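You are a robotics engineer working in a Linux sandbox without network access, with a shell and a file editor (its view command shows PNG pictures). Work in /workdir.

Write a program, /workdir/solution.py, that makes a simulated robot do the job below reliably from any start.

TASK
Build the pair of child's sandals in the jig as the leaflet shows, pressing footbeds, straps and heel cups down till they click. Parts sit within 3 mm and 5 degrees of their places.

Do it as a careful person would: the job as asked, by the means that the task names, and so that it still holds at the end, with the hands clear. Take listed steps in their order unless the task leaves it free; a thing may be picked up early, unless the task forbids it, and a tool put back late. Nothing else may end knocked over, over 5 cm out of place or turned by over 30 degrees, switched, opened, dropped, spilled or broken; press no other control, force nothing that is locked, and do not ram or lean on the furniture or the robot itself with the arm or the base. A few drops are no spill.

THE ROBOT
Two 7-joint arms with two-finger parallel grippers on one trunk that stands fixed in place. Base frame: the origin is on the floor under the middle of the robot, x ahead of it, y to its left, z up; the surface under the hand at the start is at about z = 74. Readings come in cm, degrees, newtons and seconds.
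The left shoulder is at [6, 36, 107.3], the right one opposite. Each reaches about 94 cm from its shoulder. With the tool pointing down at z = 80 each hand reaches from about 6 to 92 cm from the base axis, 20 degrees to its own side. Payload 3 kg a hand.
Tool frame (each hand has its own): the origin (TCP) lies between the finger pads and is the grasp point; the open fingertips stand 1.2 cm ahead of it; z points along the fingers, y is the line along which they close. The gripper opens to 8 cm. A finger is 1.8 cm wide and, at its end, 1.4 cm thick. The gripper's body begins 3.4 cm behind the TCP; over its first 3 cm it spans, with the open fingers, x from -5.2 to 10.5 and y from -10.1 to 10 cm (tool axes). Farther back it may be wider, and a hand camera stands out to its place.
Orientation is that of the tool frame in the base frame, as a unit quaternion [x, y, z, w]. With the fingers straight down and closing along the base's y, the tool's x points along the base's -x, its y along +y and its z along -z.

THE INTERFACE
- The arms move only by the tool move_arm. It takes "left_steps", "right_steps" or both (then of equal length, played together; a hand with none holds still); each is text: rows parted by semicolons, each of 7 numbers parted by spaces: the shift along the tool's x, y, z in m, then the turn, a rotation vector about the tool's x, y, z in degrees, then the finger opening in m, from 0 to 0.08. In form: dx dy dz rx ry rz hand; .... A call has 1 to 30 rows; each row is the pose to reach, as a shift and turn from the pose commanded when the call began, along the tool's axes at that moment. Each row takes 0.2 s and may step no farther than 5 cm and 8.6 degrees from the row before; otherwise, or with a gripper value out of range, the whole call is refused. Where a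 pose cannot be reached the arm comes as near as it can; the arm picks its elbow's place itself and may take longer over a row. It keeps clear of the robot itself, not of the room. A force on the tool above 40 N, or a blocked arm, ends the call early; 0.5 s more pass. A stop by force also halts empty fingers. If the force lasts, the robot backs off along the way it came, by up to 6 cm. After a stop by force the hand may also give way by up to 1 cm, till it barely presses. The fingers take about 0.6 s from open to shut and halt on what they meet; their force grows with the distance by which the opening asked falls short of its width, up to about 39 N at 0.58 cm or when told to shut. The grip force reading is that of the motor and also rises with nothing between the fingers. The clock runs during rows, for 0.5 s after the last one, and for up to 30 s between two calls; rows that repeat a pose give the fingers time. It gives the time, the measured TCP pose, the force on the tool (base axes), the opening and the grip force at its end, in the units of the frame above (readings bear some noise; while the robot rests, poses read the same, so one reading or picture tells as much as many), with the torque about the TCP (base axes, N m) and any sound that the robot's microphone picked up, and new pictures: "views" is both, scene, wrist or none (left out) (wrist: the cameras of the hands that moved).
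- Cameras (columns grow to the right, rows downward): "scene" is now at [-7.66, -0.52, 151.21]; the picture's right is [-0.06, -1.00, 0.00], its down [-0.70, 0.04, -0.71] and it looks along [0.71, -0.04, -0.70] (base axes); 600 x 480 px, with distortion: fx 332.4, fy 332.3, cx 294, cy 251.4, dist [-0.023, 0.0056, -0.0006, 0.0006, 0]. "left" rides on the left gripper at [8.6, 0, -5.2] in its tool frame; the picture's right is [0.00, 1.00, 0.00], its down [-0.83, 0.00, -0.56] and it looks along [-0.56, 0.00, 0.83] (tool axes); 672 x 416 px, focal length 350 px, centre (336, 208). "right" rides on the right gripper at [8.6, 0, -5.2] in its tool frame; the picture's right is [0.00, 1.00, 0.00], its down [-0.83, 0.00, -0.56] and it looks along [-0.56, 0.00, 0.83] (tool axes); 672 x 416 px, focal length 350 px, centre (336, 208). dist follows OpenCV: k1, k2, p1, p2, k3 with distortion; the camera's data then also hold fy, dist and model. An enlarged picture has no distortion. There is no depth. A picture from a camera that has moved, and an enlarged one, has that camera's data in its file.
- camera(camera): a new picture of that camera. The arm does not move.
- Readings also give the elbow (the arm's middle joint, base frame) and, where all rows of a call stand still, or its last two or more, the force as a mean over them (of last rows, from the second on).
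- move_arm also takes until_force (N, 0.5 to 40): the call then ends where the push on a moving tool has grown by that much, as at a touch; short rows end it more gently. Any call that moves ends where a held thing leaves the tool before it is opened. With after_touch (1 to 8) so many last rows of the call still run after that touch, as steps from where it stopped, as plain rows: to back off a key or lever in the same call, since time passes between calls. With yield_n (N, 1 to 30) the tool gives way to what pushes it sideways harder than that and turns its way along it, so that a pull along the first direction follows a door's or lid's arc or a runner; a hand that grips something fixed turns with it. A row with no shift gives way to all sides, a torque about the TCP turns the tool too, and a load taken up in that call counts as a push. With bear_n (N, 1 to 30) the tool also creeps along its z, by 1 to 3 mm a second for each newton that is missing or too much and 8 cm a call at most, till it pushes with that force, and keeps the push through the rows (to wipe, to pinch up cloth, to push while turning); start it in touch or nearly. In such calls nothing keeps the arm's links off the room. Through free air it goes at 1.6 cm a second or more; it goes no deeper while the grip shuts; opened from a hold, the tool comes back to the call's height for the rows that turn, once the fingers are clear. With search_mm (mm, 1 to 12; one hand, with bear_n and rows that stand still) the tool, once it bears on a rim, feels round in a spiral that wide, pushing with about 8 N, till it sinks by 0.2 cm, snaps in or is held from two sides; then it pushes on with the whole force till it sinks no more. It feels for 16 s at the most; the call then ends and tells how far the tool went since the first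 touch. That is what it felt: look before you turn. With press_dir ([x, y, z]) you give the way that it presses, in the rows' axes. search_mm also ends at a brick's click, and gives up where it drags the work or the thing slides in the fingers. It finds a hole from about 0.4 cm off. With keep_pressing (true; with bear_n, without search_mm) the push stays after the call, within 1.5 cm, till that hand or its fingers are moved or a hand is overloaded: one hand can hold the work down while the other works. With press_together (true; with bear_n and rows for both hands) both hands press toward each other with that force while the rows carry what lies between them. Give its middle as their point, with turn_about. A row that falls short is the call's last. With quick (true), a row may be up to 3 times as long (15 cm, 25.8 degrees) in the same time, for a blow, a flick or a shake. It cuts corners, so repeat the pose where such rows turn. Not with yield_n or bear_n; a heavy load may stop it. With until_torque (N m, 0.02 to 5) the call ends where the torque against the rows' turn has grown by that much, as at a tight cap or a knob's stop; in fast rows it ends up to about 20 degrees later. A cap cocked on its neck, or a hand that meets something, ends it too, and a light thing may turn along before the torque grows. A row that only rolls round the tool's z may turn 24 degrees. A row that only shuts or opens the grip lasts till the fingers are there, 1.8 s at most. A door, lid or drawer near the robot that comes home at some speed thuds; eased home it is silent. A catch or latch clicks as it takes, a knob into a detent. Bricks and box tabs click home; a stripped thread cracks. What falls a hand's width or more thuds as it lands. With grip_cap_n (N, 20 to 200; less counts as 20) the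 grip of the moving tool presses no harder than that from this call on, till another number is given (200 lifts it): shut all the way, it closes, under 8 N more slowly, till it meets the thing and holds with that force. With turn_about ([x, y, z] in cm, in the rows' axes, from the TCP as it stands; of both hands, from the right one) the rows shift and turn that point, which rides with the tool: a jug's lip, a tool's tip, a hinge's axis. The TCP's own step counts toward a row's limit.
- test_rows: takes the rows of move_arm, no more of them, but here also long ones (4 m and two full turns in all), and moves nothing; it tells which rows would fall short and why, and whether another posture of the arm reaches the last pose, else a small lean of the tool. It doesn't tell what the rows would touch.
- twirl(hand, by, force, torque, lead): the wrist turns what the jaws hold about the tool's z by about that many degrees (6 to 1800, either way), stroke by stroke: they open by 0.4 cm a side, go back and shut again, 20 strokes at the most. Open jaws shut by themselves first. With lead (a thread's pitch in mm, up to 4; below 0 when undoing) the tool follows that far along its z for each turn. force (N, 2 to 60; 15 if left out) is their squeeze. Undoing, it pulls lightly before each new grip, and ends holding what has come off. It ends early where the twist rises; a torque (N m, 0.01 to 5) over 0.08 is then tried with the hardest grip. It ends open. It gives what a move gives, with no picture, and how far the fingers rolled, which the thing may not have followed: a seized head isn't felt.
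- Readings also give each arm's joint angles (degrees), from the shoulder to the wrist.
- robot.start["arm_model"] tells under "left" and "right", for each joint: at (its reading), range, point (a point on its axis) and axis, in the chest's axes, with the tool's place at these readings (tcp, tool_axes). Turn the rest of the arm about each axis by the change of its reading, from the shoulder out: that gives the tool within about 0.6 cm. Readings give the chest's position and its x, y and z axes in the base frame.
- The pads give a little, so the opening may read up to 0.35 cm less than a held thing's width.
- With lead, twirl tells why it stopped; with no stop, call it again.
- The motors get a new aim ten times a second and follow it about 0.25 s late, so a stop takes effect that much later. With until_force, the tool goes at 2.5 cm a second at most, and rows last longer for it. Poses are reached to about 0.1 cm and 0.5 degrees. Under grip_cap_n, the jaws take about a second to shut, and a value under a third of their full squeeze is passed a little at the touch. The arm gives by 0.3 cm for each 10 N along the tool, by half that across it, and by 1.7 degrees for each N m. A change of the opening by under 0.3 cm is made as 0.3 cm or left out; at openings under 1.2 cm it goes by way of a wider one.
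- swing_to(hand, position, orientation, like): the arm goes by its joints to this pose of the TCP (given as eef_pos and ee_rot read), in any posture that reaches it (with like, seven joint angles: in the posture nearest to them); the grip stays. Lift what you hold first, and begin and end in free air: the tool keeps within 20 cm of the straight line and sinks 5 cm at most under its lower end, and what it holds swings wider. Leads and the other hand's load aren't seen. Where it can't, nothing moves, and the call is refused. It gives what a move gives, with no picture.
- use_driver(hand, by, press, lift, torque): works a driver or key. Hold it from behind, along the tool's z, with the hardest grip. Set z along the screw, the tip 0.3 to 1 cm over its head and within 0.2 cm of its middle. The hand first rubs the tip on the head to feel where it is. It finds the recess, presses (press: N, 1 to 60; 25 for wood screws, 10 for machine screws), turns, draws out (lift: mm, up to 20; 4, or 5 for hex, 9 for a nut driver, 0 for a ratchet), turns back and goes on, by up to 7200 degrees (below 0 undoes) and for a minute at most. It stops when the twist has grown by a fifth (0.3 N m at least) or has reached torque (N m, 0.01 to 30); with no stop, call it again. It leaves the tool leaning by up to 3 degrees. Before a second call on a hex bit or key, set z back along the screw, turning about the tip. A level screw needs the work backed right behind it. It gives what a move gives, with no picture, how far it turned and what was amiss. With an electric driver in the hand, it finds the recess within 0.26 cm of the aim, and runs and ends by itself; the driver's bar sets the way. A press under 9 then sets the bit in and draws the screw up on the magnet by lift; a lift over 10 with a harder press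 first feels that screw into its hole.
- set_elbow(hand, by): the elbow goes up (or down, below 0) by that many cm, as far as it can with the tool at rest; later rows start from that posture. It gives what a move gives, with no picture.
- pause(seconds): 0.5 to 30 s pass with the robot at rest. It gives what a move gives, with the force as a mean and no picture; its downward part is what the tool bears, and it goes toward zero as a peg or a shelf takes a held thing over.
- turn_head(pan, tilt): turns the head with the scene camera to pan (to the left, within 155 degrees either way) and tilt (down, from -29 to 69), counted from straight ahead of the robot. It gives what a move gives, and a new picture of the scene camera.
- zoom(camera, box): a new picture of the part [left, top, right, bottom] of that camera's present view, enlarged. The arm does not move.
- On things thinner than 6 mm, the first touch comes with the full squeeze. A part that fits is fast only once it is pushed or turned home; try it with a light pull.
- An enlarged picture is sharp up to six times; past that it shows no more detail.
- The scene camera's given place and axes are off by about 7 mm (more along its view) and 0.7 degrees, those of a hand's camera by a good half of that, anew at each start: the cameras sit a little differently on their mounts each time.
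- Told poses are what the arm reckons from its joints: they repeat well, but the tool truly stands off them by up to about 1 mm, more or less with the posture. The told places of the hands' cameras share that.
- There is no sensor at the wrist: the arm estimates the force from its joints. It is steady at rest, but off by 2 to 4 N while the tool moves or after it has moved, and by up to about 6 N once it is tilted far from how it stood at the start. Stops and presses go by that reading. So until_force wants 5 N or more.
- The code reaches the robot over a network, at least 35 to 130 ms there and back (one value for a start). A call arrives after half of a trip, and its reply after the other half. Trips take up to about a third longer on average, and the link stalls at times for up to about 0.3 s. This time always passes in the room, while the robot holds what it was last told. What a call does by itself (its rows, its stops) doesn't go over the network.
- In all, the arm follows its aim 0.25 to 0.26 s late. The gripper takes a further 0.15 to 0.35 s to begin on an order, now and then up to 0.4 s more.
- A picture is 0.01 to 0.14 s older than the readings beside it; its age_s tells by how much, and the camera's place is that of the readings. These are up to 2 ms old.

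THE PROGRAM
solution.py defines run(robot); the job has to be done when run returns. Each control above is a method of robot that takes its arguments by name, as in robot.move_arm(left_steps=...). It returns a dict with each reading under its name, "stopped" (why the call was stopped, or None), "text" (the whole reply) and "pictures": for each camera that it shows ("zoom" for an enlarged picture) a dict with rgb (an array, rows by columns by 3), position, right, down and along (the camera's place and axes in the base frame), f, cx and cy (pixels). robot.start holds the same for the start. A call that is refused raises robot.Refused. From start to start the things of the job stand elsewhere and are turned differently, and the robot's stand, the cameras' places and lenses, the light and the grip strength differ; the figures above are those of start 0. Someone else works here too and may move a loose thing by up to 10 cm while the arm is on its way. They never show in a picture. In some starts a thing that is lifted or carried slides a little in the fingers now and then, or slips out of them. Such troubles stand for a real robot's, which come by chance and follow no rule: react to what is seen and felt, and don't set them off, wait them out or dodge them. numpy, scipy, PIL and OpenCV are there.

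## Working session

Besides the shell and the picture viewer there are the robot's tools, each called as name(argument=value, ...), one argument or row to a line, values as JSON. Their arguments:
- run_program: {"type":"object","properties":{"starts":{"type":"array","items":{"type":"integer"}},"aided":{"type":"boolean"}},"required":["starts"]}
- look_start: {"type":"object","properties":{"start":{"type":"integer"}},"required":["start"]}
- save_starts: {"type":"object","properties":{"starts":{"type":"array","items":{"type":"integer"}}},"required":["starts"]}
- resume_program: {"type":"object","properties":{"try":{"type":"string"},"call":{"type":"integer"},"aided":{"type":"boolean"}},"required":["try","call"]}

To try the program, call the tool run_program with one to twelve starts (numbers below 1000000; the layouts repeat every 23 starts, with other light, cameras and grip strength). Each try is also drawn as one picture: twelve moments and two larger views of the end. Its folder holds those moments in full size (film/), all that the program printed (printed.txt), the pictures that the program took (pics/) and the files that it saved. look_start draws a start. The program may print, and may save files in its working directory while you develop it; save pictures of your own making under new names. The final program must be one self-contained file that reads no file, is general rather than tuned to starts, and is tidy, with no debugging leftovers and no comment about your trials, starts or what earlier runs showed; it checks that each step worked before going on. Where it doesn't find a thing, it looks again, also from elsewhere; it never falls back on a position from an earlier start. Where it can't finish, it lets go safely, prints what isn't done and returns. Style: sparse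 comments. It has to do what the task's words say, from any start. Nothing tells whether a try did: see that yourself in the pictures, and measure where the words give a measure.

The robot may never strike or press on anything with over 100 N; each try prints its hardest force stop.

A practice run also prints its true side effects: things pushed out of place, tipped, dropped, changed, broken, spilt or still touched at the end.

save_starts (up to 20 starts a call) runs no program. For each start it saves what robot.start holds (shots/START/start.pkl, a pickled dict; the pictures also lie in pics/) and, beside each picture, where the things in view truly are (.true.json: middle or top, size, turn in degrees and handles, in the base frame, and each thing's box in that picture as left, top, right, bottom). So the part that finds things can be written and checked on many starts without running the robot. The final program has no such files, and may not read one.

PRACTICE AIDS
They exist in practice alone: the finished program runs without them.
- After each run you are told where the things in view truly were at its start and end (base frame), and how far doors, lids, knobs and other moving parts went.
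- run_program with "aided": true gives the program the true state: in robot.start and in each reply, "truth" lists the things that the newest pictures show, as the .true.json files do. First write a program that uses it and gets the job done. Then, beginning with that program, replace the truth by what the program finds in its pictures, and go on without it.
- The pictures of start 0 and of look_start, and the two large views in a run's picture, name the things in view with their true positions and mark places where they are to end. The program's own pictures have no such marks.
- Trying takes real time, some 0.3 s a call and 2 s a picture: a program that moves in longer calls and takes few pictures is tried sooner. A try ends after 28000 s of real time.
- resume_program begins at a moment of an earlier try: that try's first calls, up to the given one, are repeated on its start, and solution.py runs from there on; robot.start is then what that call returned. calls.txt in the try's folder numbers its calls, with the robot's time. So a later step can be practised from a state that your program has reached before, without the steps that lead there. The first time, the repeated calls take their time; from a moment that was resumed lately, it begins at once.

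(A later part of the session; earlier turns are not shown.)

View /tmp/m.png

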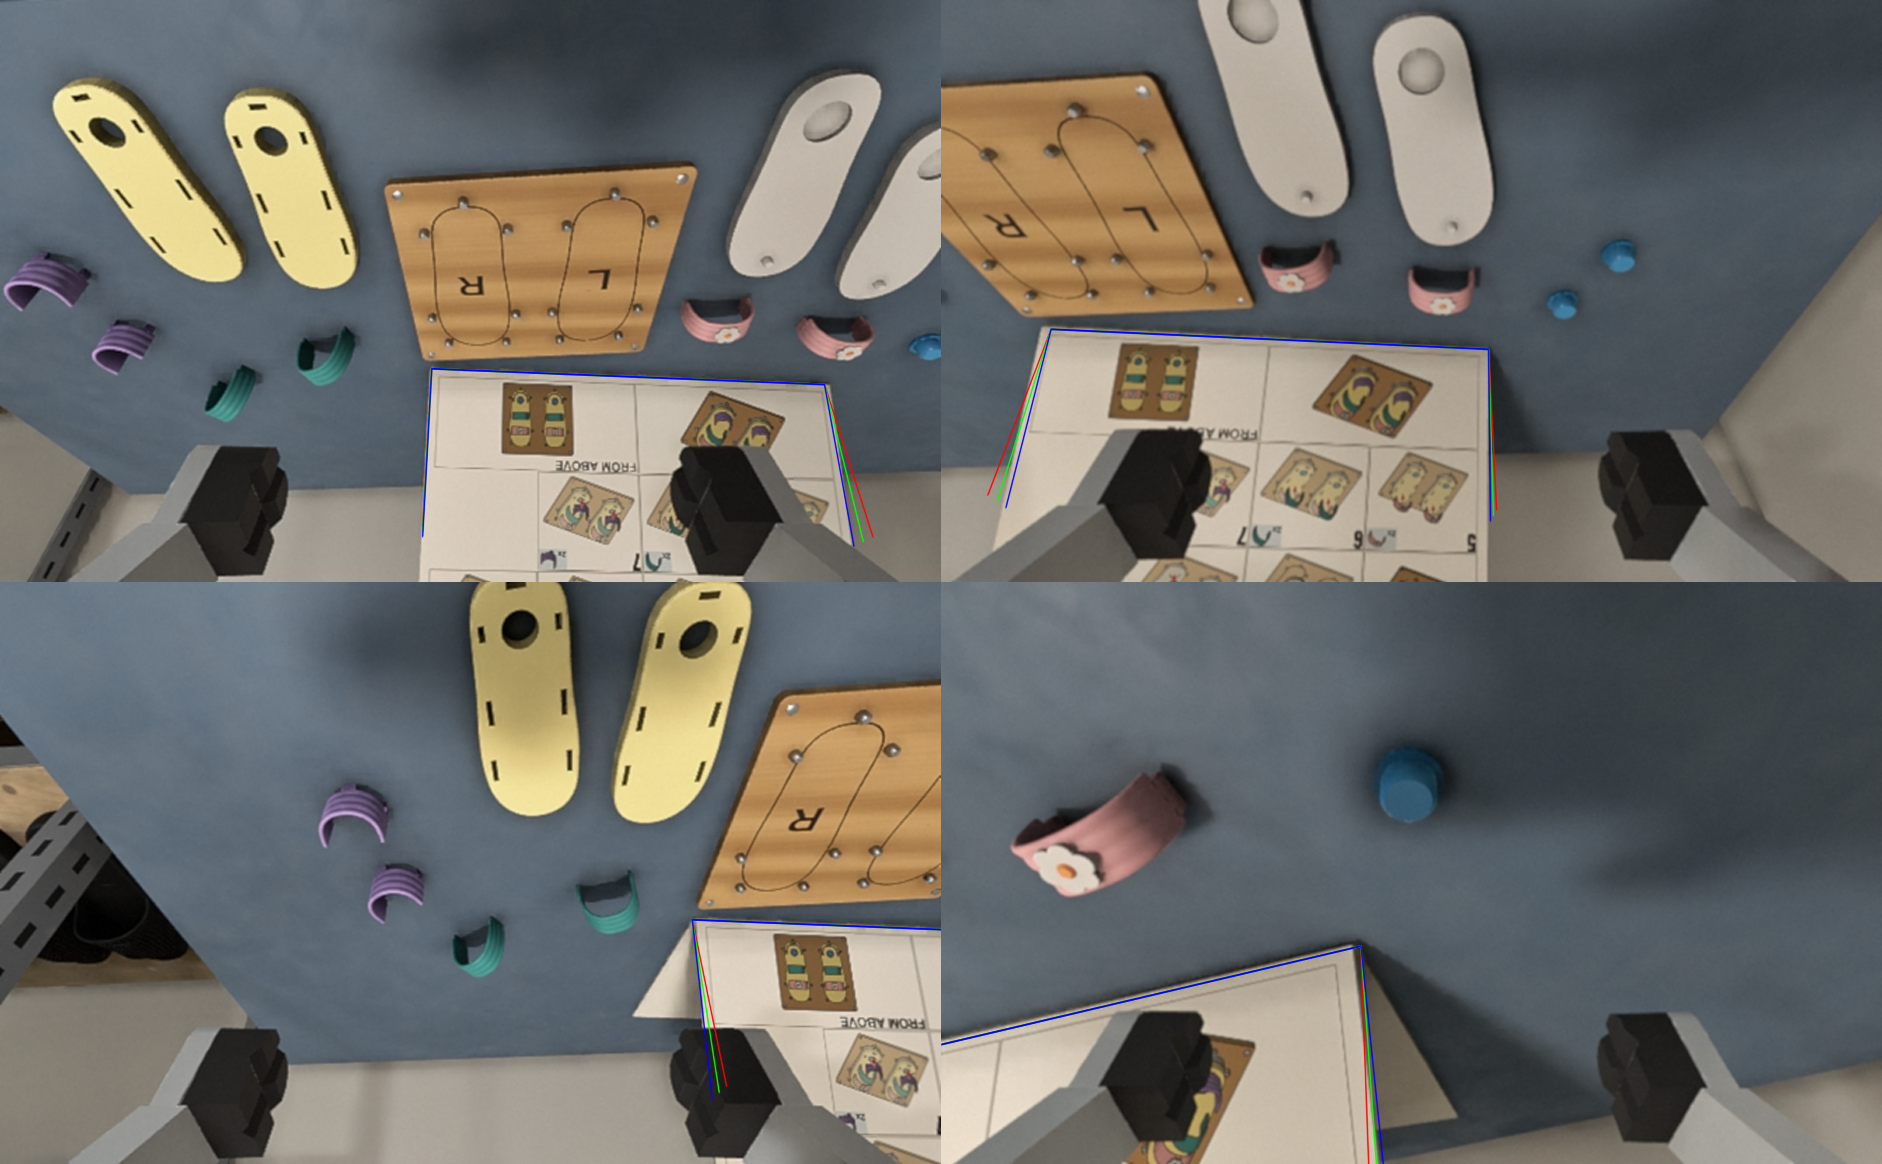

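```bash
cd /workdir && wc -l dev/*.py && sed -n 1,420p dev/core.py
```

```text
    24 dev/boardfit.py
     9 dev/build.py
    27 dev/colors.py
  1168 dev/core.py
  1066 dev/core_v1.py
    34 dev/debug.py
    33 dev/jigfit.py
    11 dev/mont.py
    25 dev/replay.py
   159 dev/shapefit.py
    18 dev/t_detect.py
    46 dev/t_plan.py
    24 dev/vis.py
    40 dev/xlib.py
  2684 total
"""Builds a pair of sandals in their jig. Lengths are in cm, angles in degrees, poses 4 x 4."""
from collections import namedtuple
from itertools import product

import cv2
import numpy as np
from numpy.linalg import inv, norm
from scipy.interpolate import CubicSpline
from scipy.ndimage import gaussian_filter1d
from scipy.optimize import least_squares
from scipy.spatial.transform import Rotation


class Trouble(Exception):
    """A step did not work."""


# ---------------------------------------------------------------- poses

def frame(x=0.0, y=0.0, z=0.0, yaw=0.0):
    c, s = np.cos(np.radians(yaw)), np.sin(np.radians(yaw))
    return np.array([[c, -s, 0, x], [s, c, 0, y], [0, 0, 1, z], [0, 0, 0, 1]])


def twist(six):
    pose = frame(*six[:3])
    pose[:3, :3] = cv2.Rodrigues(np.radians(np.array(six[3:], float)))[0]
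    return pose


def untwist(pose):
    return np.r_[pose[:3, 3], Rotation.from_matrix(pose[:3, :3]).as_rotvec(degrees=True)]


def pitch(angle):
    return twist([0, 0, 0, 0, angle, 0])


def apply(pose, points):
    return points @ pose[:3, :3].T + pose[:3, 3]


def raised(pose, by):
    return frame(z=by) @ pose


def heading(pose):
    return np.degrees(np.arctan2(pose[1, 0], pose[0, 0]))


def wrap(angle, middle=0.0):
    return (angle - middle + 180) % 360 - 180 + middle


def apart(a, b):
    """Distance and angle between two poses."""
    six = untwist(inv(a) @ b)
    return norm(six[:3]), norm(six[3:])


DOWN = np.diag([-1.0, 1, -1, 1])


def tool_pose(place, yaw=0.0, tilt=0.0, spin=0.0):
    """Fingers down, leaning ahead by tilt; a spin of 180 puts the camera on the far side."""
    return frame(*place, yaw) @ pitch(-tilt) @ frame(yaw=spin) @ DOWN


def lean_and_spin(tool):
    axis = np.cross([0, 0, -1], tool[:3, 2])
    lean = axis / (norm(axis) + 1e-12) * np.degrees(np.arctan2(norm(axis), -tool[2, 2]))
    return lean, heading(twist([0, 0, 0, *-lean]) @ tool @ DOWN)


# ---------------------------------------------------------------- shapes
# A shape is a union of convex pieces, x toward the toe, z up from its foot.

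class Shape:
    def __init__(self, name, colour, pieces, faces=(), tint=None, lines=(), turns=(0,), extras=()):
        self.name, self.colour, self.pieces = name, colour, list(pieces)
        self.faces, self.tint, self.lines = faces, tint, lines
        self.turns = [frame(yaw=turn) for turn in turns]
        self.solid = self.pieces + list(extras)
        self.points = np.vstack(self.pieces)
        self.middle = (self.points.min(0) + self.points.max(0)) / 2
        self.radius = norm(self.points - self.middle, axis=1).max()
        self.height = np.vstack(self.solid)[:, 2].max()

    def above(self, z):
        """What shows of it when it is sunk that deep."""
        pieces = [np.maximum(piece, [-np.inf, -np.inf, z]) for piece in self.pieces if piece[:, 2].max() > z - 0.05]
        return Shape(self.name, self.colour, pieces, self.faces, self.tint)


def level(flat, z):
    return np.c_[flat, np.full(len(flat), z)]


def disc(x, y, radius, z, count=32):
    turn = np.arange(count) * 2 * np.pi / count
    return level(np.c_[x + radius * np.cos(turn), y + radius * np.sin(turn)], z)


def oblong(x, y, length, width, z):
    return level(np.array([[-1, -1], [1, -1], [1, 1], [-1, 1]]) * [length / 2, width / 2] + [x, y], z)


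def block(xs, ys, zs):
    return np.array(list(product(xs, ys, zs)), float)


def post(x, y, *rings):
    return np.vstack([disc(x, y, radius, z, 12 if radius < 0.5 else 32) for radius, z in rings])


LEFT_SOLE = [
    (8.03, -0.07), (7.79, 0.99), (7.18, 1.9), (6.22, 2.6), (4.88, 3.05), (3.19, 3.23), (1.47, 3.2),
    (-0.36, 3.05), (-2.29, 2.86), (-4.13, 2.77), (-5.91, 2.62), (-6.86, 2.33), (-7.61, 1.7),
    (-7.98, 0.95), (-8.08, -0.27), (-7.9, -1.19), (-7.29, -2.02), (-6.4, -2.48), (-4.97, -2.66),
    (-3.26, -2.69), (-1.41, -2.79), (0.37, -2.98), (2.15, -3.15), (3.85, -3.14), (5.56, -2.99),
    (6.67, -2.6), (7.44, -1.98), (7.92, -1.04)]
PINS = [(7.23, 2.6), (7.44, -2.75), (3.6, 3.67), (3.57, -3.64), (-5.95, 3.12), (-5.92, -3.1), (-8.57, 0)]
BOARD, OUTSOLE, POCKET, FOOTBED, TAB = 0.8, 1.0, 0.4, 1.2, 0.84
HEEL, CUP, INSTEP, TOE, SPACING = -5.2, -5.3, -0.6, 3.6, 5.2


def sole_outline(side, inset=0.0):
    """Anticlockwise from the toe; side is 1 for the left foot and -1 for the right."""
    knots = np.array(LEFT_SOLE + LEFT_SOLE[:1])
    curve = CubicSpline(np.arange(len(knots)), knots, bc_type="periodic")
    at = side * np.arange(112) / 4
    along = curve(at, 1) / norm(curve(at, 1), axis=1, keepdims=True)
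    return (curve(at) + inset * along[:, ::-1] * [-1, 1]) * [1, side]


def sole_slices(side, *rings):
    stack = np.stack([level(sole_outline(side, inset), z) for z, inset in rings], 1)
    cuts = [0, 22, 25, 28, 31, 34, 37, 40, 56]
    return [stack[np.r_[a:b + 1, -b:1 - a]].reshape(-1, 3) for a, b in zip(cuts, cuts[1:])]


def outsole_shape(side, foot):
    faces = [level(sole_outline(side), OUTSOLE), disc(HEEL, 0, 1.335, OUTSOLE)[::-1]]
    return Shape(foot + " outsole", "white", sole_slices(side, (0, 0.1), (0.2, 0), (OUTSOLE, 0)),
                 faces, (0, 0.5, 0.5), extras=[post(6.3, 0, (0.35, OUTSOLE), (0.3, 1.6))])


def footbed_shape(side, foot):
    holes = [disc(HEEL, 0, 1.035, FOOTBED), oblong(-7.45, 0, 0.37, 1.07, FOOTBED)]
    for x, y, length in (TOE, 2.5, 1.67), (INSTEP, 2.255, 1.67), (CUP, 2.1, 0.87):
        holes += [oblong(x, sign * y, length, 0.37, FOOTBED) for sign in (1, -1)]
    return Shape(foot + " footbed", "yellow", sole_slices(side, (0, 0), (1.07, 0), (FOOTBED, 0.13)),
                 [hole[::-1] for hole in holes], (1, 0.5, -0.5))


def tab(x, y, length, yaw=0):
    rings = [oblong(0, 0, length - 0.15, 0.09, 0)] + [oblong(0, 0, length, 0.305, z) for z in (0.19, TAB)]
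    return apply(frame(x, y, 0, yaw), np.vstack(rings))


def arch(half, rise, leg, power, width):
    """A rounded band over a superellipse that rises in z from z = 0, on two straight legs."""
    turn = np.linspace(0, np.pi, 17)
    path = np.c_[half * np.sign(np.cos(turn)) * abs(np.cos(turn)) ** (2 / power),
                 rise * abs(np.sin(turn)) ** (2 / power)]
    path = np.vstack([[half, -leg], path, [-half, -leg]])
    out = np.gradient(path, axis=0)[:, ::-1] * [1, -1]
    out[:2], out[-2:] = [1, 0], [-1, 0]
    out /= norm(out, axis=1, keepdims=True)
    section = np.vstack([block((width / 2 - a, a - width / 2), (b, -b), (0,))
                         for a, b in ((0, 0.03), (0.035, 0.11), (0.12, 0.146))])
    rings = [np.c_[section[:, 0], at + section[:, 1:2] * normal] for at, normal in zip(path, out)]
    return [np.vstack(pair) for pair in zip(rings, rings[1:])]


def strap_shape(name, colour, span, rise, top, extras=()):
    band = [piece + [0, 0, top - rise] for piece in arch(span - 0.035, rise, top - rise - TAB, 2.28, 2.29)]
    return Shape(name, colour, band + [tab(0, y, 1.6) for y in (span, -span)], turns=(0, 180), extras=extras)


def cup_shape():
    wall = [apply(frame(0.035, 0, (3.4 + TAB) / 2) @ pitch(-90), piece)
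            for piece in arch(2.095, 2.19, 0.66, 2.17, 3.4 - TAB)]
    return Shape("heel cup", "purple", wall + [tab(0, 2.1, 0.8), tab(0, -2.1, 0.8), tab(-2.15, 0, 1.0, 90)])


def jig_shape():
    corners = [disc(x, y, 0.8, z, 16) for x in (9.35, -9.38) for y in (9.77, -9.77) for z in (-0.03, -BOARD)]
    lines = [level(sole_outline(side, 0.065) + [0, side * SPACING], 0) for side in (1, -1)]
    pins = [post(x, side * (y + SPACING), (0.4, 0), (0.4, 0.5), (0.25, 0.8)) for side in (1, -1) for x, y in PINS]
    return Shape("jig", "wood", [np.vstack(corners)], lines=lines, extras=pins)


JIG = jig_shape()
FEET = {1: "left", -1: "right"}
OUTSOLES = {side: outsole_shape(side, foot) for side, foot in FEET.items()}
FOOTBEDS = {side: footbed_shape(side, foot) for side, foot in FEET.items()}
PAD = Shape("heel pad", "blue", [post(0, 0, (1.19, 0), (1.3, 0.11), (1.3, 0.37)),
                                 post(0, 0, (1.0, 0.37), (1.0, 1.35), (0.82, 1.6))], turns=range(0, 360, 15))
TOE_STRAP = strap_shape("toe strap", "pink", 2.5, 2.19, 3.41, [post(0, 0, (0.95, 3.4), (0.95, 3.75))])
INSTEP_STRAP = strap_shape("instep strap", "teal", 2.255, 3.1, 4.61)
HEEL_CUP = cup_shape()
LEAFLET = Shape("leaflet", "white", [block((z * 0.5, z * 0.5 + 2), (-21, 21), (z, z + 2)) for z in range(0, 26, 2)])

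# One step of the leaflet: its part for each foot, the step whose part takes it, its seat on that
# part, how deep it goes in, whether it clicks, how high above its foot the fingertips hold it
# and where along it they may do so.
Step = namedtuple("Step", "shapes base seat depth clicks tips stations")
ALONG_SOLE = (-1, -3, -2, -4, 0, 1, 2, -5, 3, -6, 4)


def both(shape):
    return dict.fromkeys(FEET, shape)


STEPS = [
    Step(OUTSOLES, None, frame(), 0.8, False, (0.22,), ALONG_SOLE),
    Step(both(PAD), 0, frame(HEEL, 0, OUTSOLE - POCKET), POCKET, False, (0.62, 0.85), (0,)),
    Step(FOOTBEDS, 0, frame(0, 0, OUTSOLE), FOOTBED, True, (0.25,), ALONG_SOLE),
    Step(both(TOE_STRAP), 2, frame(TOE, 0, FOOTBED - TAB), TAB, True, (1.1, 1.45, 1.8), (0,)),
    Step(both(INSTEP_STRAP), 2, frame(INSTEP, 0, FOOTBED - TAB), TAB, True, (1.15, 1.6, 2.1, 2.65), (0,)),
    Step(both(HEEL_CUP), 2, frame(CUP, 0, FOOTBED - TAB), TAB, True, (1.3, 1.7, 2.15, 2.65), (0.1,)),
]
KINDS = [list(dict.fromkeys(step.shapes.values())) for step in STEPS]


class Thing:
    def __init__(self, shape, pose, quality=1.0):
        self.shape, self.pose, self.quality = shape, pose, quality

    @property
    def middle(self):
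        return apply(self.pose, self.shape.middle)

    @property
    def points(self):
        return apply(self.pose, self.shape.points)

    @property
    def solid(self):
        return [apply(self.pose, piece) for piece in self.shape.solid]


class Load(Thing):
    """A part in the fingers, with its pose in the tool frame. The foam gives in the grip."""

    def __init__(self, shape, pose, width):
        super().__init__(shape, pose)
        self.width, self.bias = width, 0.0

    def squeeze(self, arm):
        return min(1.0, (arm.width + 0.06) / self.width + self.bias)


# ---------------------------------------------------------------- the gripper, in its tool frame

CAMERA = np.array([[0, -0.827, -0.562, 8.6], [1, 0, 0, 0], [0, -0.562, 0.827, -5.28], [0, 0, 0, 1]])


def fingers(opening):
    tip = block((-0.9, 0.9), (0, 1.4), (-0.6, 1.2))
    shank = np.vstack([block((-1, 1), (0.7, 1.5), (-0.6,)), block((-1.1, 1.1), (1.0, 2.7), (-2.6, -3.4))])
    return [(piece + [0, opening / 2, 0]) * [1, sign, 1] for piece in (tip, shank) for sign in (1, -1)]


def finger_points(opening, closed):
    ys = np.linspace(closed / 2, opening / 2 + 1.4, 7)
    half = np.vstack([block(np.linspace(-0.9, 0.9, 5), ys, (1.2, -0.6)),
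                      block((-1.1, 0, 1.1), (opening / 2 + 2.1,), (-1.5,)),
                      block((-1.1, 0, 1.1), (opening / 2 + 2.7,), (-2.5,))])
    return np.vstack([half, half * [1, -1, 1]])


BODY = np.vstack([block((-2.3, 0, 2.3), np.linspace(-10, 10, 15), (-3.4,)),
                  block((-3.2, 3.2), np.linspace(-10.3, 10.3, 9), (-6.5, -10)),
                  block((-5.2, -3.6), (-1.7, 0, 1.7), (-4.7, -8.5)),
                  *[block((x,), (-1.7, 0, 1.7), (z,)) for x, z in ((9.6, -4.4), (7.6, -5.8), (11, -6.5), (5, -8))],
                  *[disc(0, 0, 6, z, 12) for z in (-13, -20, -28)]])


# ---------------------------------------------------------------- seeing

# Log red/green and log blue/green of each material, counted from neutral grey.
COLOURS = {"white": (0.0, 0.0), "table": (-0.15, 0.15), "blue": (-0.72, 0.35), "teal": (-0.68, 0.0),
           "pink": (0.27, 0.03), "purple": (0.16, 0.37), "yellow": (0.05, -0.38), "wood": (0.27, -0.48)}
OUTLINE, FACE, LINE = range(3)
Fit = namedtuple("Fit", "pose quality information squeeze")


def chroma(rgb):
    logs = np.log(rgb + 6)
    return np.stack([logs[..., 0] - logs[..., 1], logs[..., 2] - logs[..., 1]], -1)


def colour_cast(rgb):
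    """The camera's tint, judged by the table top."""
    smooth = cv2.blur(rgb.astype(np.float32), (5, 5))[::3, ::3]
    hues = chroma(smooth[smooth[..., 1] > 40]) - COLOURS["table"]
    cast = np.zeros(2)
    for radius in 0.16, 0.1, 0.06, 0.04:
        near = hues[norm(hues - cast, axis=1) < radius]
        if len(near) > 50:
            cast = np.median(near, axis=0)
    return cast


def fill(canvas, corners, value=1):
    hull = cv2.convexHull(np.clip(corners, -2e4, 2e4).astype(np.float32))
    cv2.fillConvexPoly(canvas, np.round(hull * 16).astype(np.int32), value, shift=4)


def grown(mask, pixels):
    size = 2 * max(1, int(round(pixels))) + 1
    return cv2.dilate(mask, cv2.getStructuringElement(cv2.MORPH_ELLIPSE, (size, size)))


def lookup(image, uv, outside=0):
    col, row = np.round(uv).astype(int).T
    inside = (col >= 0) & (col < image.shape[1]) & (row >= 0) & (row < image.shape[0])
    return np.where(inside, image[row * inside, col * inside], outside)


class Shot:
    """A picture of a hand's camera."""

    def __init__(self, picture, arm):
        self.rgb = picture["rgb"].astype(np.float32)
        self.f, self.centre = picture["f"], np.array([picture["cx"], picture["cy"]])
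        self.told = frame(*picture["position"])
        axes = np.stack([picture["right"], picture["down"], picture["along"]], 1)
        self.told[:3, :3] = Rotation.from_matrix(axes).as_matrix()
        self.camera = self.told @ arm.mount
        self.view = inv(self.camera)
        self.cast = arm.cast
        self.fingers = self.cover([apply(arm.pose, piece) for piece in fingers(arm.width)], 0.016 * self.f)
        self.classes = None

    def project(self, points):
        seen = apply(self.view, points)
        return self.centre + self.f * seen[..., :2] / np.maximum(seen[..., 2:], 0.5)

    def scale(self, point):
        return self.f / max(apply(self.view, point)[2], 1)

    def ground(self, uv, z):
        ray = self.camera[:3, :3] @ [*(uv - self.centre) / self.f, 1]
        return self.camera[:3, 3] + ray * (z - self.camera[2, 3]) / min(ray[2], -0.05)

    def cover(self, pieces, margin=0):
        mask = np.zeros(self.rgb.shape[:2], np.uint8)
        for piece in pieces:
            if apply(self.view, piece)[:, 2].max() > 1:
                fill(mask, self.project(piece))
        return grown(mask, margin) if margin else mask

    def hidden(self, things):
        return self.fingers | self.cover([piece for thing in things for piece in thing.solid], 4)

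    def likeness(self, rgb):
        hue = chroma(rgb) - self.cast.astype(np.float32)
        weights = {}
        for name, pure in COLOURS.items():
            pure = np.float32(pure)
            share = np.clip(hue @ pure / (pure @ pure + 1e-9), 0.62, 1.6)
            weights[name] = np.exp(-((hue - share[..., None] * pure) ** 2).sum(-1) / 0.006) + 1e-30
        total = sum(weights.values())
        weights["white"] *= rgb[..., 1] > 70
        return {name: weight / total for name, weight in weights.items()}

    def mask(self, colour):
        if self.classes is None:
            self.classes = self.likeness(cv2.GaussianBlur(self.rgb, (0, 0), 0.9))
        return (self.classes[colour] > 0.5).astype(np.uint8)

    def edges(self, shape, pose, hidden):
        """Points on the shape's visible edges, with their outward normals in the picture and their kind."""
        canvas = np.zeros(2 * np.array(self.rgb.shape[:2]), np.uint8)
        loops = [(face, FACE) for face in shape.faces] + [(line, LINE) for line in shape.lines]
        for piece in shape.pieces:
            uv = self.project(apply(pose, piece))
            loops.append((piece[cv2.convexHull(uv.astype(np.float32), returnPoints=False)[:, 0]], OUTLINE))
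            fill(canvas, 2 * uv + 0.5)
        spacing = np.clip(self.scale(apply(pose, shape.middle)) * 0.1, 1.5, 5)
        rows = []
        for loop, kind in loops:
            uv = self.project(apply(pose, loop))
            run = np.roll(uv, -1, 0) - uv
            length = norm(run, axis=1) + 1e-9
            marks = np.r_[0, np.cumsum(length)]
            at = np.arange(spacing / 2, marks[-1], max(spacing, marks[-1] / 600))
            i = np.searchsorted(marks, at) - 1
            part = ((at - marks[i]) / length[i])[:, None]
            normal = run[i, ::-1] / length[i, None] * ([1, -1] if kind == OUTLINE else [-1, 1])
            points = loop[i] + (np.roll(loop, -1, 0)[i] - loop[i]) * part
            rows.append(np.c_[points, normal, np.full(len(i), kind)])
        points, normal, kind = np.split(np.vstack(rows), [3, 5], axis=1)
        uv, kind = self.project(apply(pose, points)), kind[:, 0]
        keep = (lookup(hidden, uv + 3 * normal, 1) == 0) & (lookup(hidden, uv - 3 * normal, 1) == 0)
        for out in 1.2, 3.5:
            keep &= (kind != OUTLINE) | (lookup(canvas, 2 * (uv + out * normal) + 0.5) == 0)
        return points[keep], normal[keep], kind[keep]

    def search(self, shape, uv, normal, kind, reach):
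        """How far along each normal the edge lies in the picture, and whether there is one."""
        step = 0.5 if reach < 8 else 1.0
        count = int(reach / step) + 1
        offsets = np.arange(-count - 8, count + 9) * step
        spots = (uv[:, None] + normal[:, None] * offsets[:, None]).astype(np.float32)
        side = (normal[:, None, ::-1] * [1, -1]).astype(np.float32)
        strip = sum(cv2.remap(self.rgb, spots + k * side, None, cv2.INTER_LINEAR,
                              borderMode=cv2.BORDER_REPLICATE) for k in (-1, 0, 1)) / 3
        slope = gaussian_filter1d(strip, 0.8 / step, axis=1, order=1) / step
        like = gaussian_filter1d(self.likeness(strip)[shape.colour], 0.7 / step, axis=1)
        span = int(2 / step)
        gate = np.clip(np.roll(like, span, 1) - np.roll(like, -span, 1), 0, 1)
        score = gate * np.sqrt(norm(slope, axis=2) + (reach > 6) * 3) / 0.6
        if shape.faces:
            score[kind == FACE] = -(slope @ np.float32(shape.tint))[kind == FACE] / 1.5
        if shape.lines:
            ridge = gaussian_filter1d(np.log(strip[..., 0] + 10), 1 / step, axis=1, order=2) / step ** 2
```

```bash
cd /workdir && sed -n 420,800p dev/core.py
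```

```text
            ridge = gaussian_filter1d(np.log(strip[..., 0] + 10), 1 / step, axis=1, order=2) / step ** 2
            score[kind == LINE] = ridge[kind == LINE] / 0.02
        score, offsets = score[:, 8:-8], offsets[8:-8]
        best = (score * (1 - 0.3 * abs(offsets) / offsets[-1]))[:, 1:-1].argmax(1) + 1
        before, peak, after = (score[np.arange(len(best)), best + k] for k in (-1, 0, 1))
        shift = 0.5 * (before - after) / np.minimum(before - 2 * peak + after, -1e-6)
        return offsets[best] + step * np.clip(shift, -1.5, 1.5), (peak > 1) & (abs(shift) < 2)

    def fit(self, shape, pose, spread, hidden=None, pivot=None, reach=0.5, squeeze=(1.0, 1e-4)):
        """Moves the shape onto its edges in the picture.

        spread is the leeway of its six freedoms in the pivot's axes; squeeze is its scale along
        the pivot's y, with the leeway of that.
        """
        hidden = np.zeros_like(self.fingers) if hidden is None else hidden
        pivot = pose if pivot is None else pivot
        state, prior = np.zeros(7), np.diag(np.array([*spread, squeeze[1]], float) ** -2)
        scale = self.scale(apply(pose, shape.middle))

        def drawn(state):
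            return pivot @ twist(state[:6]) @ np.diag([1, squeeze[0] + state[6], 1, 1]) @ inv(pivot) @ pose

        for window in np.geomspace(max(reach * scale, 2.5), 2.5, 5):
            points, normal, kind = self.edges(shape, drawn(state), hidden)
            if len(points) < 25:
                return Fit(pose, 0.0, prior, squeeze[0])
            uv = self.project(apply(drawn(state), points))
            offset, found = self.search(shape, uv, normal, kind, window)
            if window > 0.3 * scale:
                found &= kind != FACE
            if found.sum() < 15:
                return Fit(pose, 0.0, prior, squeeze[0])
            slopes = np.stack([((self.project(apply(drawn(state + 1e-3 * axis), points)) - uv) * normal).sum(1)
                               for axis in np.eye(7)], 1) / 1e-3
            change = np.zeros(7)
            for _ in range(8):
                miss = slopes @ change - offset
                noise = max(0.4, 0.012 * scale, 1.5 * np.median(abs(miss[found])))
                weight = found / (noise ** 2 + miss ** 2) * min(1, 120 / found.sum())
                information = slopes.T @ (slopes * weight[:, None]) + prior
                change -= np.linalg.solve(information, slopes.T @ (weight * miss) + prior @ (state + change))
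            state = state + change
        good = found & (abs(miss) < max(0.7, 0.035 * scale))
        quality = np.average(good, weights=np.where((kind == OUTLINE) & (shape.colour == "white"), 0.25, 1))
        overlay(self, shape, self.project(apply(drawn(state), points)), good, quality)  #DBG
        return Fit(pivot @ twist(state[:6]) @ inv(pivot) @ pose, quality, information, squeeze[0] + state[6])

    def best_fit(self, shape, pose, starts, enough, spread, hidden, pivot, *rest):
        """The best of the fits that begin at these shifts in the pivot's axes."""
        best = None
        for start in starts:
            found = self.fit(shape, pivot @ start @ inv(pivot) @ pose, spread, hidden, pivot @ start, *rest)
            if best is None or found.quality > best.quality + 0.02:
                best = found
            if best.quality > enough:
                break
        return best

    def match(self, shape, blob, hidden, floor, yaws):
        """The upright pose on the floor whose silhouette covers most of the blob and least else."""
        rows, cols = np.nonzero(blob)
        spot = self.ground(np.array([cols.mean(), rows.mean()]), floor + shape.middle[2])
        scale = self.scale(spot)
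        shrink = min(1, 32 / (shape.radius * scale))
        half = int(1.4 * shape.radius * scale * shrink) + 4
        votes = cv2.resize(np.float32(blob * 2.0 - 1) * (hidden == 0), None, fx=shrink, fy=shrink,
                           interpolation=cv2.INTER_AREA)
        votes = np.pad(votes, half)
        left, top = int(cols.min() * shrink), int(rows.min() * shrink)
        votes = votes[top:int(rows.max() * shrink) + 2 * half + 2, left:int(cols.max() * shrink) + 2 * half + 2]

        def attempt(spot, yaw):
            pose = frame(*spot[:2], floor, yaw) @ frame(*-shape.middle[:2])
            inside = np.zeros((2 * half + 1, 2 * half + 1), np.uint8)
            for piece in shape.pieces:
                fill(inside, (self.project(apply(pose, piece)) - self.project(spot)) * shrink + half)
            kernel = np.float32(2 * inside) - grown(inside, 3)
            _, score, _, at = cv2.minMaxLoc(cv2.matchTemplate(votes, kernel / abs(kernel).sum(), cv2.TM_CCORR))
            there = self.ground((np.add(at, (left, top)) + 0.5) / shrink - 0.5, spot[2])
            return score, frame(*there - spot) @ pose, there, yaw

        rough = sorted((attempt(spot, yaw) for yaw in yaws), key=lambda tried: -tried[0])
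        return max((attempt(*tried[2:]) for tried in rough[:6]), key=lambda tried: tried[0])[:2]

    def shows(self, thing, hidden):
        """The share of the thing's silhouette that has its colour; None where most is out of sight."""
        uv = self.project(thing.points)
        inside = self.cover([apply(thing.pose, piece) for piece in thing.shape.pieces]) > 0
        free = inside & (hidden == 0)
        if lookup(np.ones_like(hidden), uv).mean() < 0.7 or free.sum() <= 0.7 * inside.sum():
            return None
        return self.mask(thing.shape.colour)[free].mean()

    def detect(self, shapes, hidden, floor):
        """All things of these shapes, which look alike, that stand on the floor."""
        shape = shapes[0]
        mask = self.mask(shape.colour) & (hidden == 0)
        count, labels, stats, middles = cv2.connectedComponentsWithStats(
            cv2.morphologyEx(mask, cv2.MORPH_CLOSE, np.ones((3, 3))))
        yaws = np.arange(0, 360 / len(shape.turns), 15 if shape.radius < 5 else 7.5)
        things = []
        for label in np.argsort(-stats[1:, 4])[:6] + 1:
            spot = self.ground(middles[label], floor)
            area = (self.scale(spot) * shape.radius) ** 2
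            if not 0.2 * area < stats[label, 4] < 9 * area or not 46 < spot[0] < 110 or abs(spot[1]) > 70:
                continue
            blob = np.uint8(labels == label)
            for _ in range(2):
                score, pose = self.match(shape, blob, hidden, floor, yaws)
                if score < 0.3:
                    break
                fits = [Thing(s, *self.fit(s, pose, (1, 1, 0.15, 0.2, 0.2, 15), hidden, reach=0.8)[:2]) for s in shapes]
                thing = max(fits, key=lambda t: t.quality)
                if thing.quality > (0.75 if shape.colour == "white" else 0.5):
                    things.append(thing)
                blob[self.cover(thing.solid, 3) > 0] = 0
                if blob.sum() < 0.25 * area:
                    break
        return things


# ---------------------------------------------------------------- free space

class Relief:
    """Height map of the table with the things on it."""
    CELL, CORNER, SIZE = 0.2, np.array([30.0, -75.0]), (750, 500)

    def __init__(self, floor, things):
        heights = np.full(self.SIZE, floor, np.float32)
        for piece in sorted((piece for thing in things for piece in thing.solid), key=lambda p: p[:, 2].max()):
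            fill(heights, self.cells(piece), float(piece[:, 2].max()))
        self.maps = {0: heights}

    def cells(self, points):
        return (points[:, :2] - self.CORNER) / self.CELL

    def gap(self, points, margin):
        """How far the points stay above everything within the margin around them."""
        if margin not in self.maps:
            self.maps[margin] = grown(self.maps[0], margin / self.CELL)
        return (points[:, 2] - lookup(self.maps[margin], self.cells(points))).min()


# ---------------------------------------------------------------- moving

class Arm:
    def __init__(self, robot, side):
        self.robot, self.side, self.name = robot, side, FEET[side]
        self.shoulder = np.array(robot.start["chest position"]) + robot.start["arm_model"][self.name]["point"][0]
        self.mount = np.eye(4)
        self.cast = colour_cast(robot.start["pictures"][self.name]["rgb"])
        self.read(robot.start)
        self.aim, self.moves, self.opening = self.pose, 1, min(self.width, 8.0)
        self.clicks = 0
        self.held = None

    def read(self, reply):
        self.pose = frame(*reply[self.name + "_eef_pos"])
        self.pose[:3, :3] = Rotation.from_quat(reply[self.name + "_ee_rot"]).as_matrix()
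        self.force = np.array(reply[self.name + "_force"])
        self.width = reply[self.name + "_width"]
        self.joints = reply[self.name + "_joint angles"]

    def roll(self, tool):
        """The spin that the wrist needs, counted from the plane of the arm."""
        out = tool[:2, 3] - self.shoulder[:2]
        bearing = np.degrees(np.arctan2(out[1], out[0]))
        return wrap(self.side * (lean_and_spin(tool)[1] - bearing), -45), bearing

    def stretch(self, tool):
        """The least distance from the shoulder to the wrist."""
        out = tool[:3, 3] - 20.7 * tool[:3, 2] - self.shoulder
        along = out @ tool[:3, 2]
        return np.hypot(along, np.sqrt(out @ out - along ** 2) - 8.8)

    def strain(self, tool):
        stretch = self.stretch(tool)
        if stretch > 71.2:
            return np.inf
        roll = self.roll(tool)[0]
        if not -207 < roll < 115:
            return np.inf
        return max(0, stretch - 68) ** 2 + (max(0, -185 - roll, roll - 90) / 8) ** 2

    def within_reach(self, tool):
        while self.stretch(tool) > 69.5:
            back = self.shoulder - tool[:3, 3]
            tool = frame(*back / norm(back)) @ tool
        return tool

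    def line(self, start, goal, step=3.0):
        """Eased poses from start to goal, spinning the way that the wrist allows."""
        ends = []
        for tool in start, goal:
            roll, bearing = self.roll(tool)
            ends.append(np.r_[tool[:3, 3], lean_and_spin(tool)[0], self.side * roll + bearing])
        change = ends[1] - ends[0]
        count = int(max(norm(change[:3]) / step, (norm(change[3:6]) + abs(change[6])) / 5.4)) + 1
        shares = np.arange(1, count + 1) / count
        return [twist(at[:6]) @ frame(yaw=at[6]) @ DOWN
                for at in ends[0] + np.outer(shares ** 2 * (3 - 2 * shares), change)]

    def play(self, poses, **options):
        """Runs through the poses; returns why it stopped short, if it did."""
        while poses:
            rows = []
            for pose in poses[:30]:
                row = untwist(inv(self.aim) @ pose)
                if norm(row[3:]) > 165:
                    break
                rows.append([*row[:3] / 100, *row[3:], self.opening / 100])
            text = "; ".join(" ".join("%.5f" % value for value in row) for row in rows)
            reply = self.robot.move_arm(**{self.name + "_steps": text}, **options)
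            self.read(reply)
            self.clicks += any(sound in str(reply.get("heard")) for sound in ("snap", "click"))
            if reply["stopped"]:
                self.aim, self.moves = self.pose, 0
                return reply["stopped"]
            self.aim, poses = poses[len(rows) - 1], poses[len(rows):]
        return None

    def settle(self):
        """In free air, lets the readings mend what is known of the commanded pose."""
        self.moves += 1
        miss = untwist(inv(self.aim) @ self.pose)
        if norm(miss[:3]) < 0.6 and norm(miss[3:]) < 2.5:
            self.aim = self.aim @ twist(miss * max(0.15, 1 / self.moves))

    def move(self, *goals, opening=None, step=3.0):
        self.opening = self.opening if opening is None else min(opening, 8.0)
        poses = [self.aim]
        for goal in goals:
            poses += self.line(poses[-1], goal, step)
        stopped = self.play(poses[1:] + poses[-1:])
        if stopped:
            raise Trouble("the %s hand was stopped: %s" % (self.name, stopped))
        distance, angle = apart(self.pose, goals[-1])
        if distance > 0.6 or angle > 2.5:
            dbg("short", pp(self.pose), pp(goals[-1]))  #DBG
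            self.aim, self.moves = self.pose, 0
            raise Trouble("the %s hand fell short" % self.name)
        self.settle()

    def feel(self, goal, force, step=0.25):
        """Goes toward the goal till it is there or meets that force; tells whether it met it."""
        return bool(self.play(self.line(self.aim, goal, step) + [goal], until_force=force))

    def raise_elbow(self):
        if abs(self.joints[2]) > 25:
            try:
                self.read(self.robot.set_elbow(hand=self.name, by=20))
            except self.robot.Refused:
                pass

    def grip(self, opening):
        self.opening = min(opening, 8.0)
        for _ in range(3):
            if not self.play([self.aim] * 3):
                break

    def look(self, points=None):
        """A picture, enlarged round the points if there are any."""
        if points is not None:
            seen = apply(inv(self.pose @ CAMERA @ self.mount), points)
            uv = np.clip([336, 208] + 350 * seen[:, :2] / np.maximum(seen[:, 2:], 1), 0, [672, 416])
            low, high = np.maximum(uv.min(0) - 14, 0), np.minimum(uv.max(0) + 14, [672, 416])
            if (high - low).min() > 40 and ((high - low) / [672, 416]).max() < 0.9:
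                reply = self.robot.zoom(camera=self.name, box=[int(edge) for edge in (*low, *high)])
                return Shot(reply["pictures"]["zoom"], self)
        return Shot(self.robot.camera(camera=self.name)["pictures"][self.name], self)


def around(pose, length, width, top):
    return apply(pose, block((-length, length), (-width, width), (0, top)))


# ---------------------------------------------------------------- the job

Plan = namedtuple("Plan", "cost arm grip width opening source goal")
NO_PLAN = Plan(np.inf, *[None] * 6)
RESTING = (0.3, 0.3, 0.05, 0.15, 0.15, 2)
LOOKOUTS = ((1, 61, 25, 0), (-1, 61, -30, 0), (-1, 58, -4, 0), (1, 52, 36, 0), (-1, 52, -42, 0),
            (1, 68, 28, -35), (-1, 68, -32, 35), (1, 48, 5, 0))


def upright(pose, z):
    return frame(*pose[:2, 3], z, heading(pose))


class Job:
    def __init__(self, robot):
        self.arms = [Arm(robot, side) for side in FEET]
        self.troubles = (Trouble, robot.Refused)
        self.floor = 74.0
        self.jig = self.leaflet = self.field = None
        self.loose, self.placed, self.shunned = [], {}, []

    # ---- getting about

    def relief(self, without=None, extra=()):
        things = [self.jig, self.leaflet, *self.loose, *self.placed.values(), *extra]
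        return Relief(self.floor, [thing for thing in things if thing and thing is not without])

    def use(self, arm):
        for other in self.arms:
            if other is not arm:
                self.park(other)
        arm.raise_elbow()

    def park(self, arm):
        rest = tool_pose((60, 39 * arm.side, self.floor + 22))
        if norm(arm.pose[:3, 3] - rest[:3, 3]) > 2:
            spin = arm.roll(arm.pose)[0] < -110
            self.travel(arm, rest @ frame(yaw=160 * arm.side * spin))

    def travel(self, arm, goal, opening=None):
        """Up, across and down, by a detour toward the robot where the direct way would go high."""
        relief = self.relief()
        points = np.vstack([finger_points(max(arm.width, opening or 0), 0), BODY])
        if arm.held:
            points = np.vstack([points, arm.held.points[::5]])
        start, routes = arm.aim, []
        for back in 0, 8, 16:
            stops = [start, goal]
            if back:
                stops[1:1] = [frame(-min(back, max(0, end[0, 3] - 52))) @ end for end in stops]
            way = [start] + [pose for a, b in zip(stops, stops[1:]) for pose in arm.line(a, b, 2)]
            gaps = np.array([relief.gap(apply(pose, points), 1.5) for pose in way])
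            if gaps.min() > 1.2:
                routes.append((0.4 * back, stops[1:]))
                break
            cruise = max(pose[2, 3] + 1.8 - gap for pose, gap in zip(way, gaps))
            lifted = [raised(stop, max(0, cruise - stop[2, 3])) for stop in stops]
            routes.append((0.4 * back + max(0, cruise - min(start[2, 3], goal[2, 3])), lifted + [goal]))
        arm.move(*min(routes, key=lambda route: route[0])[1], opening=opening, step=2.5 if arm.held else 3.2)

    # ---- finding things

    def overview(self, side, x, y, yaw):
        arm = self.arms[side < 0]
        self.use(arm)
        self.travel(arm, arm.within_reach(tool_pose((x, y, self.floor + 26), yaw, 12)), 8)
        return arm.look()

    def find_jig(self):
        for lookout in (-1, 56, -5, 0), (1, 56, 10, 0), *LOOKOUTS:
            shot = self.overview(*lookout)
            _, labels, stats, _ = cv2.connectedComponentsWithStats(
                cv2.morphologyEx(shot.mask("wood"), cv2.MORPH_CLOSE, np.ones((5, 5))))
            for label in np.argsort(-stats[1:, 4])[:3] + 1:
                _, pose = shot.match(JIG, np.uint8(labels == label), shot.fingers, self.floor + BOARD, range(-40, 41, 4))
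                found = shot.fit(JIG, pose, (1, 1, 0.5, 0.5, 0.5, 5), shot.fingers, reach=1.0)
                if found.quality > 0.6:
                    self.jig = Thing(JIG, upright(found.pose, self.floor + BOARD))
                    self.leaflet = self.find_leaflet(shot)
                    dbg("jig", pp(found.pose), found.quality, "leaflet", pp(self.leaflet.pose))  #DBG
                    return
        raise Trouble("the jig was not found")

    def find_leaflet(self, shot):
        """By the straight foot of the white card behind the jig."""
        xs, ys = np.arange(9, 32, 0.25), np.arange(-45, 45, 0.25)
        plane = self.jig.pose @ frame(z=-BOARD)
        grid = shot.project(apply(plane, block(xs, ys, (0,))))
        paper = np.uint8(lookup(shot.mask("white") & (shot.fingers == 0), grid).reshape(len(xs), len(ys)))
        paper = cv2.morphologyEx(paper, cv2.MORPH_CLOSE, np.ones((5, 5)))
        first = cv2.morphologyEx(paper, cv2.MORPH_OPEN, np.ones((9, 9))).argmax(0)
        foot = np.c_[xs[first], ys][first > 0]
        best = (0, None, None)
        for yaw in range(-30, 31) if len(foot) else ():
            turned = apply(frame(yaw=-yaw), level(foot, 0))
            near = abs(turned[:, :1] - turned[:, 0]) < 0.4
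            row = near[near.sum(1).argmax()]
            if row.sum() > best[0]:
                best = (row.sum(), yaw, turned[row])
        count, yaw, points = best
        if count < 60:
            return Thing(LEAFLET, plane @ frame(12.5))
        low, high = np.percentile(points[:, 1], (1, 99))
        dbg("leaflet", count, low, high)  #DBG
        return Thing(LEAFLET, plane @ frame(yaw=yaw) @ frame(points[:, 0].mean() - 0.5, (low + high) / 2))
```

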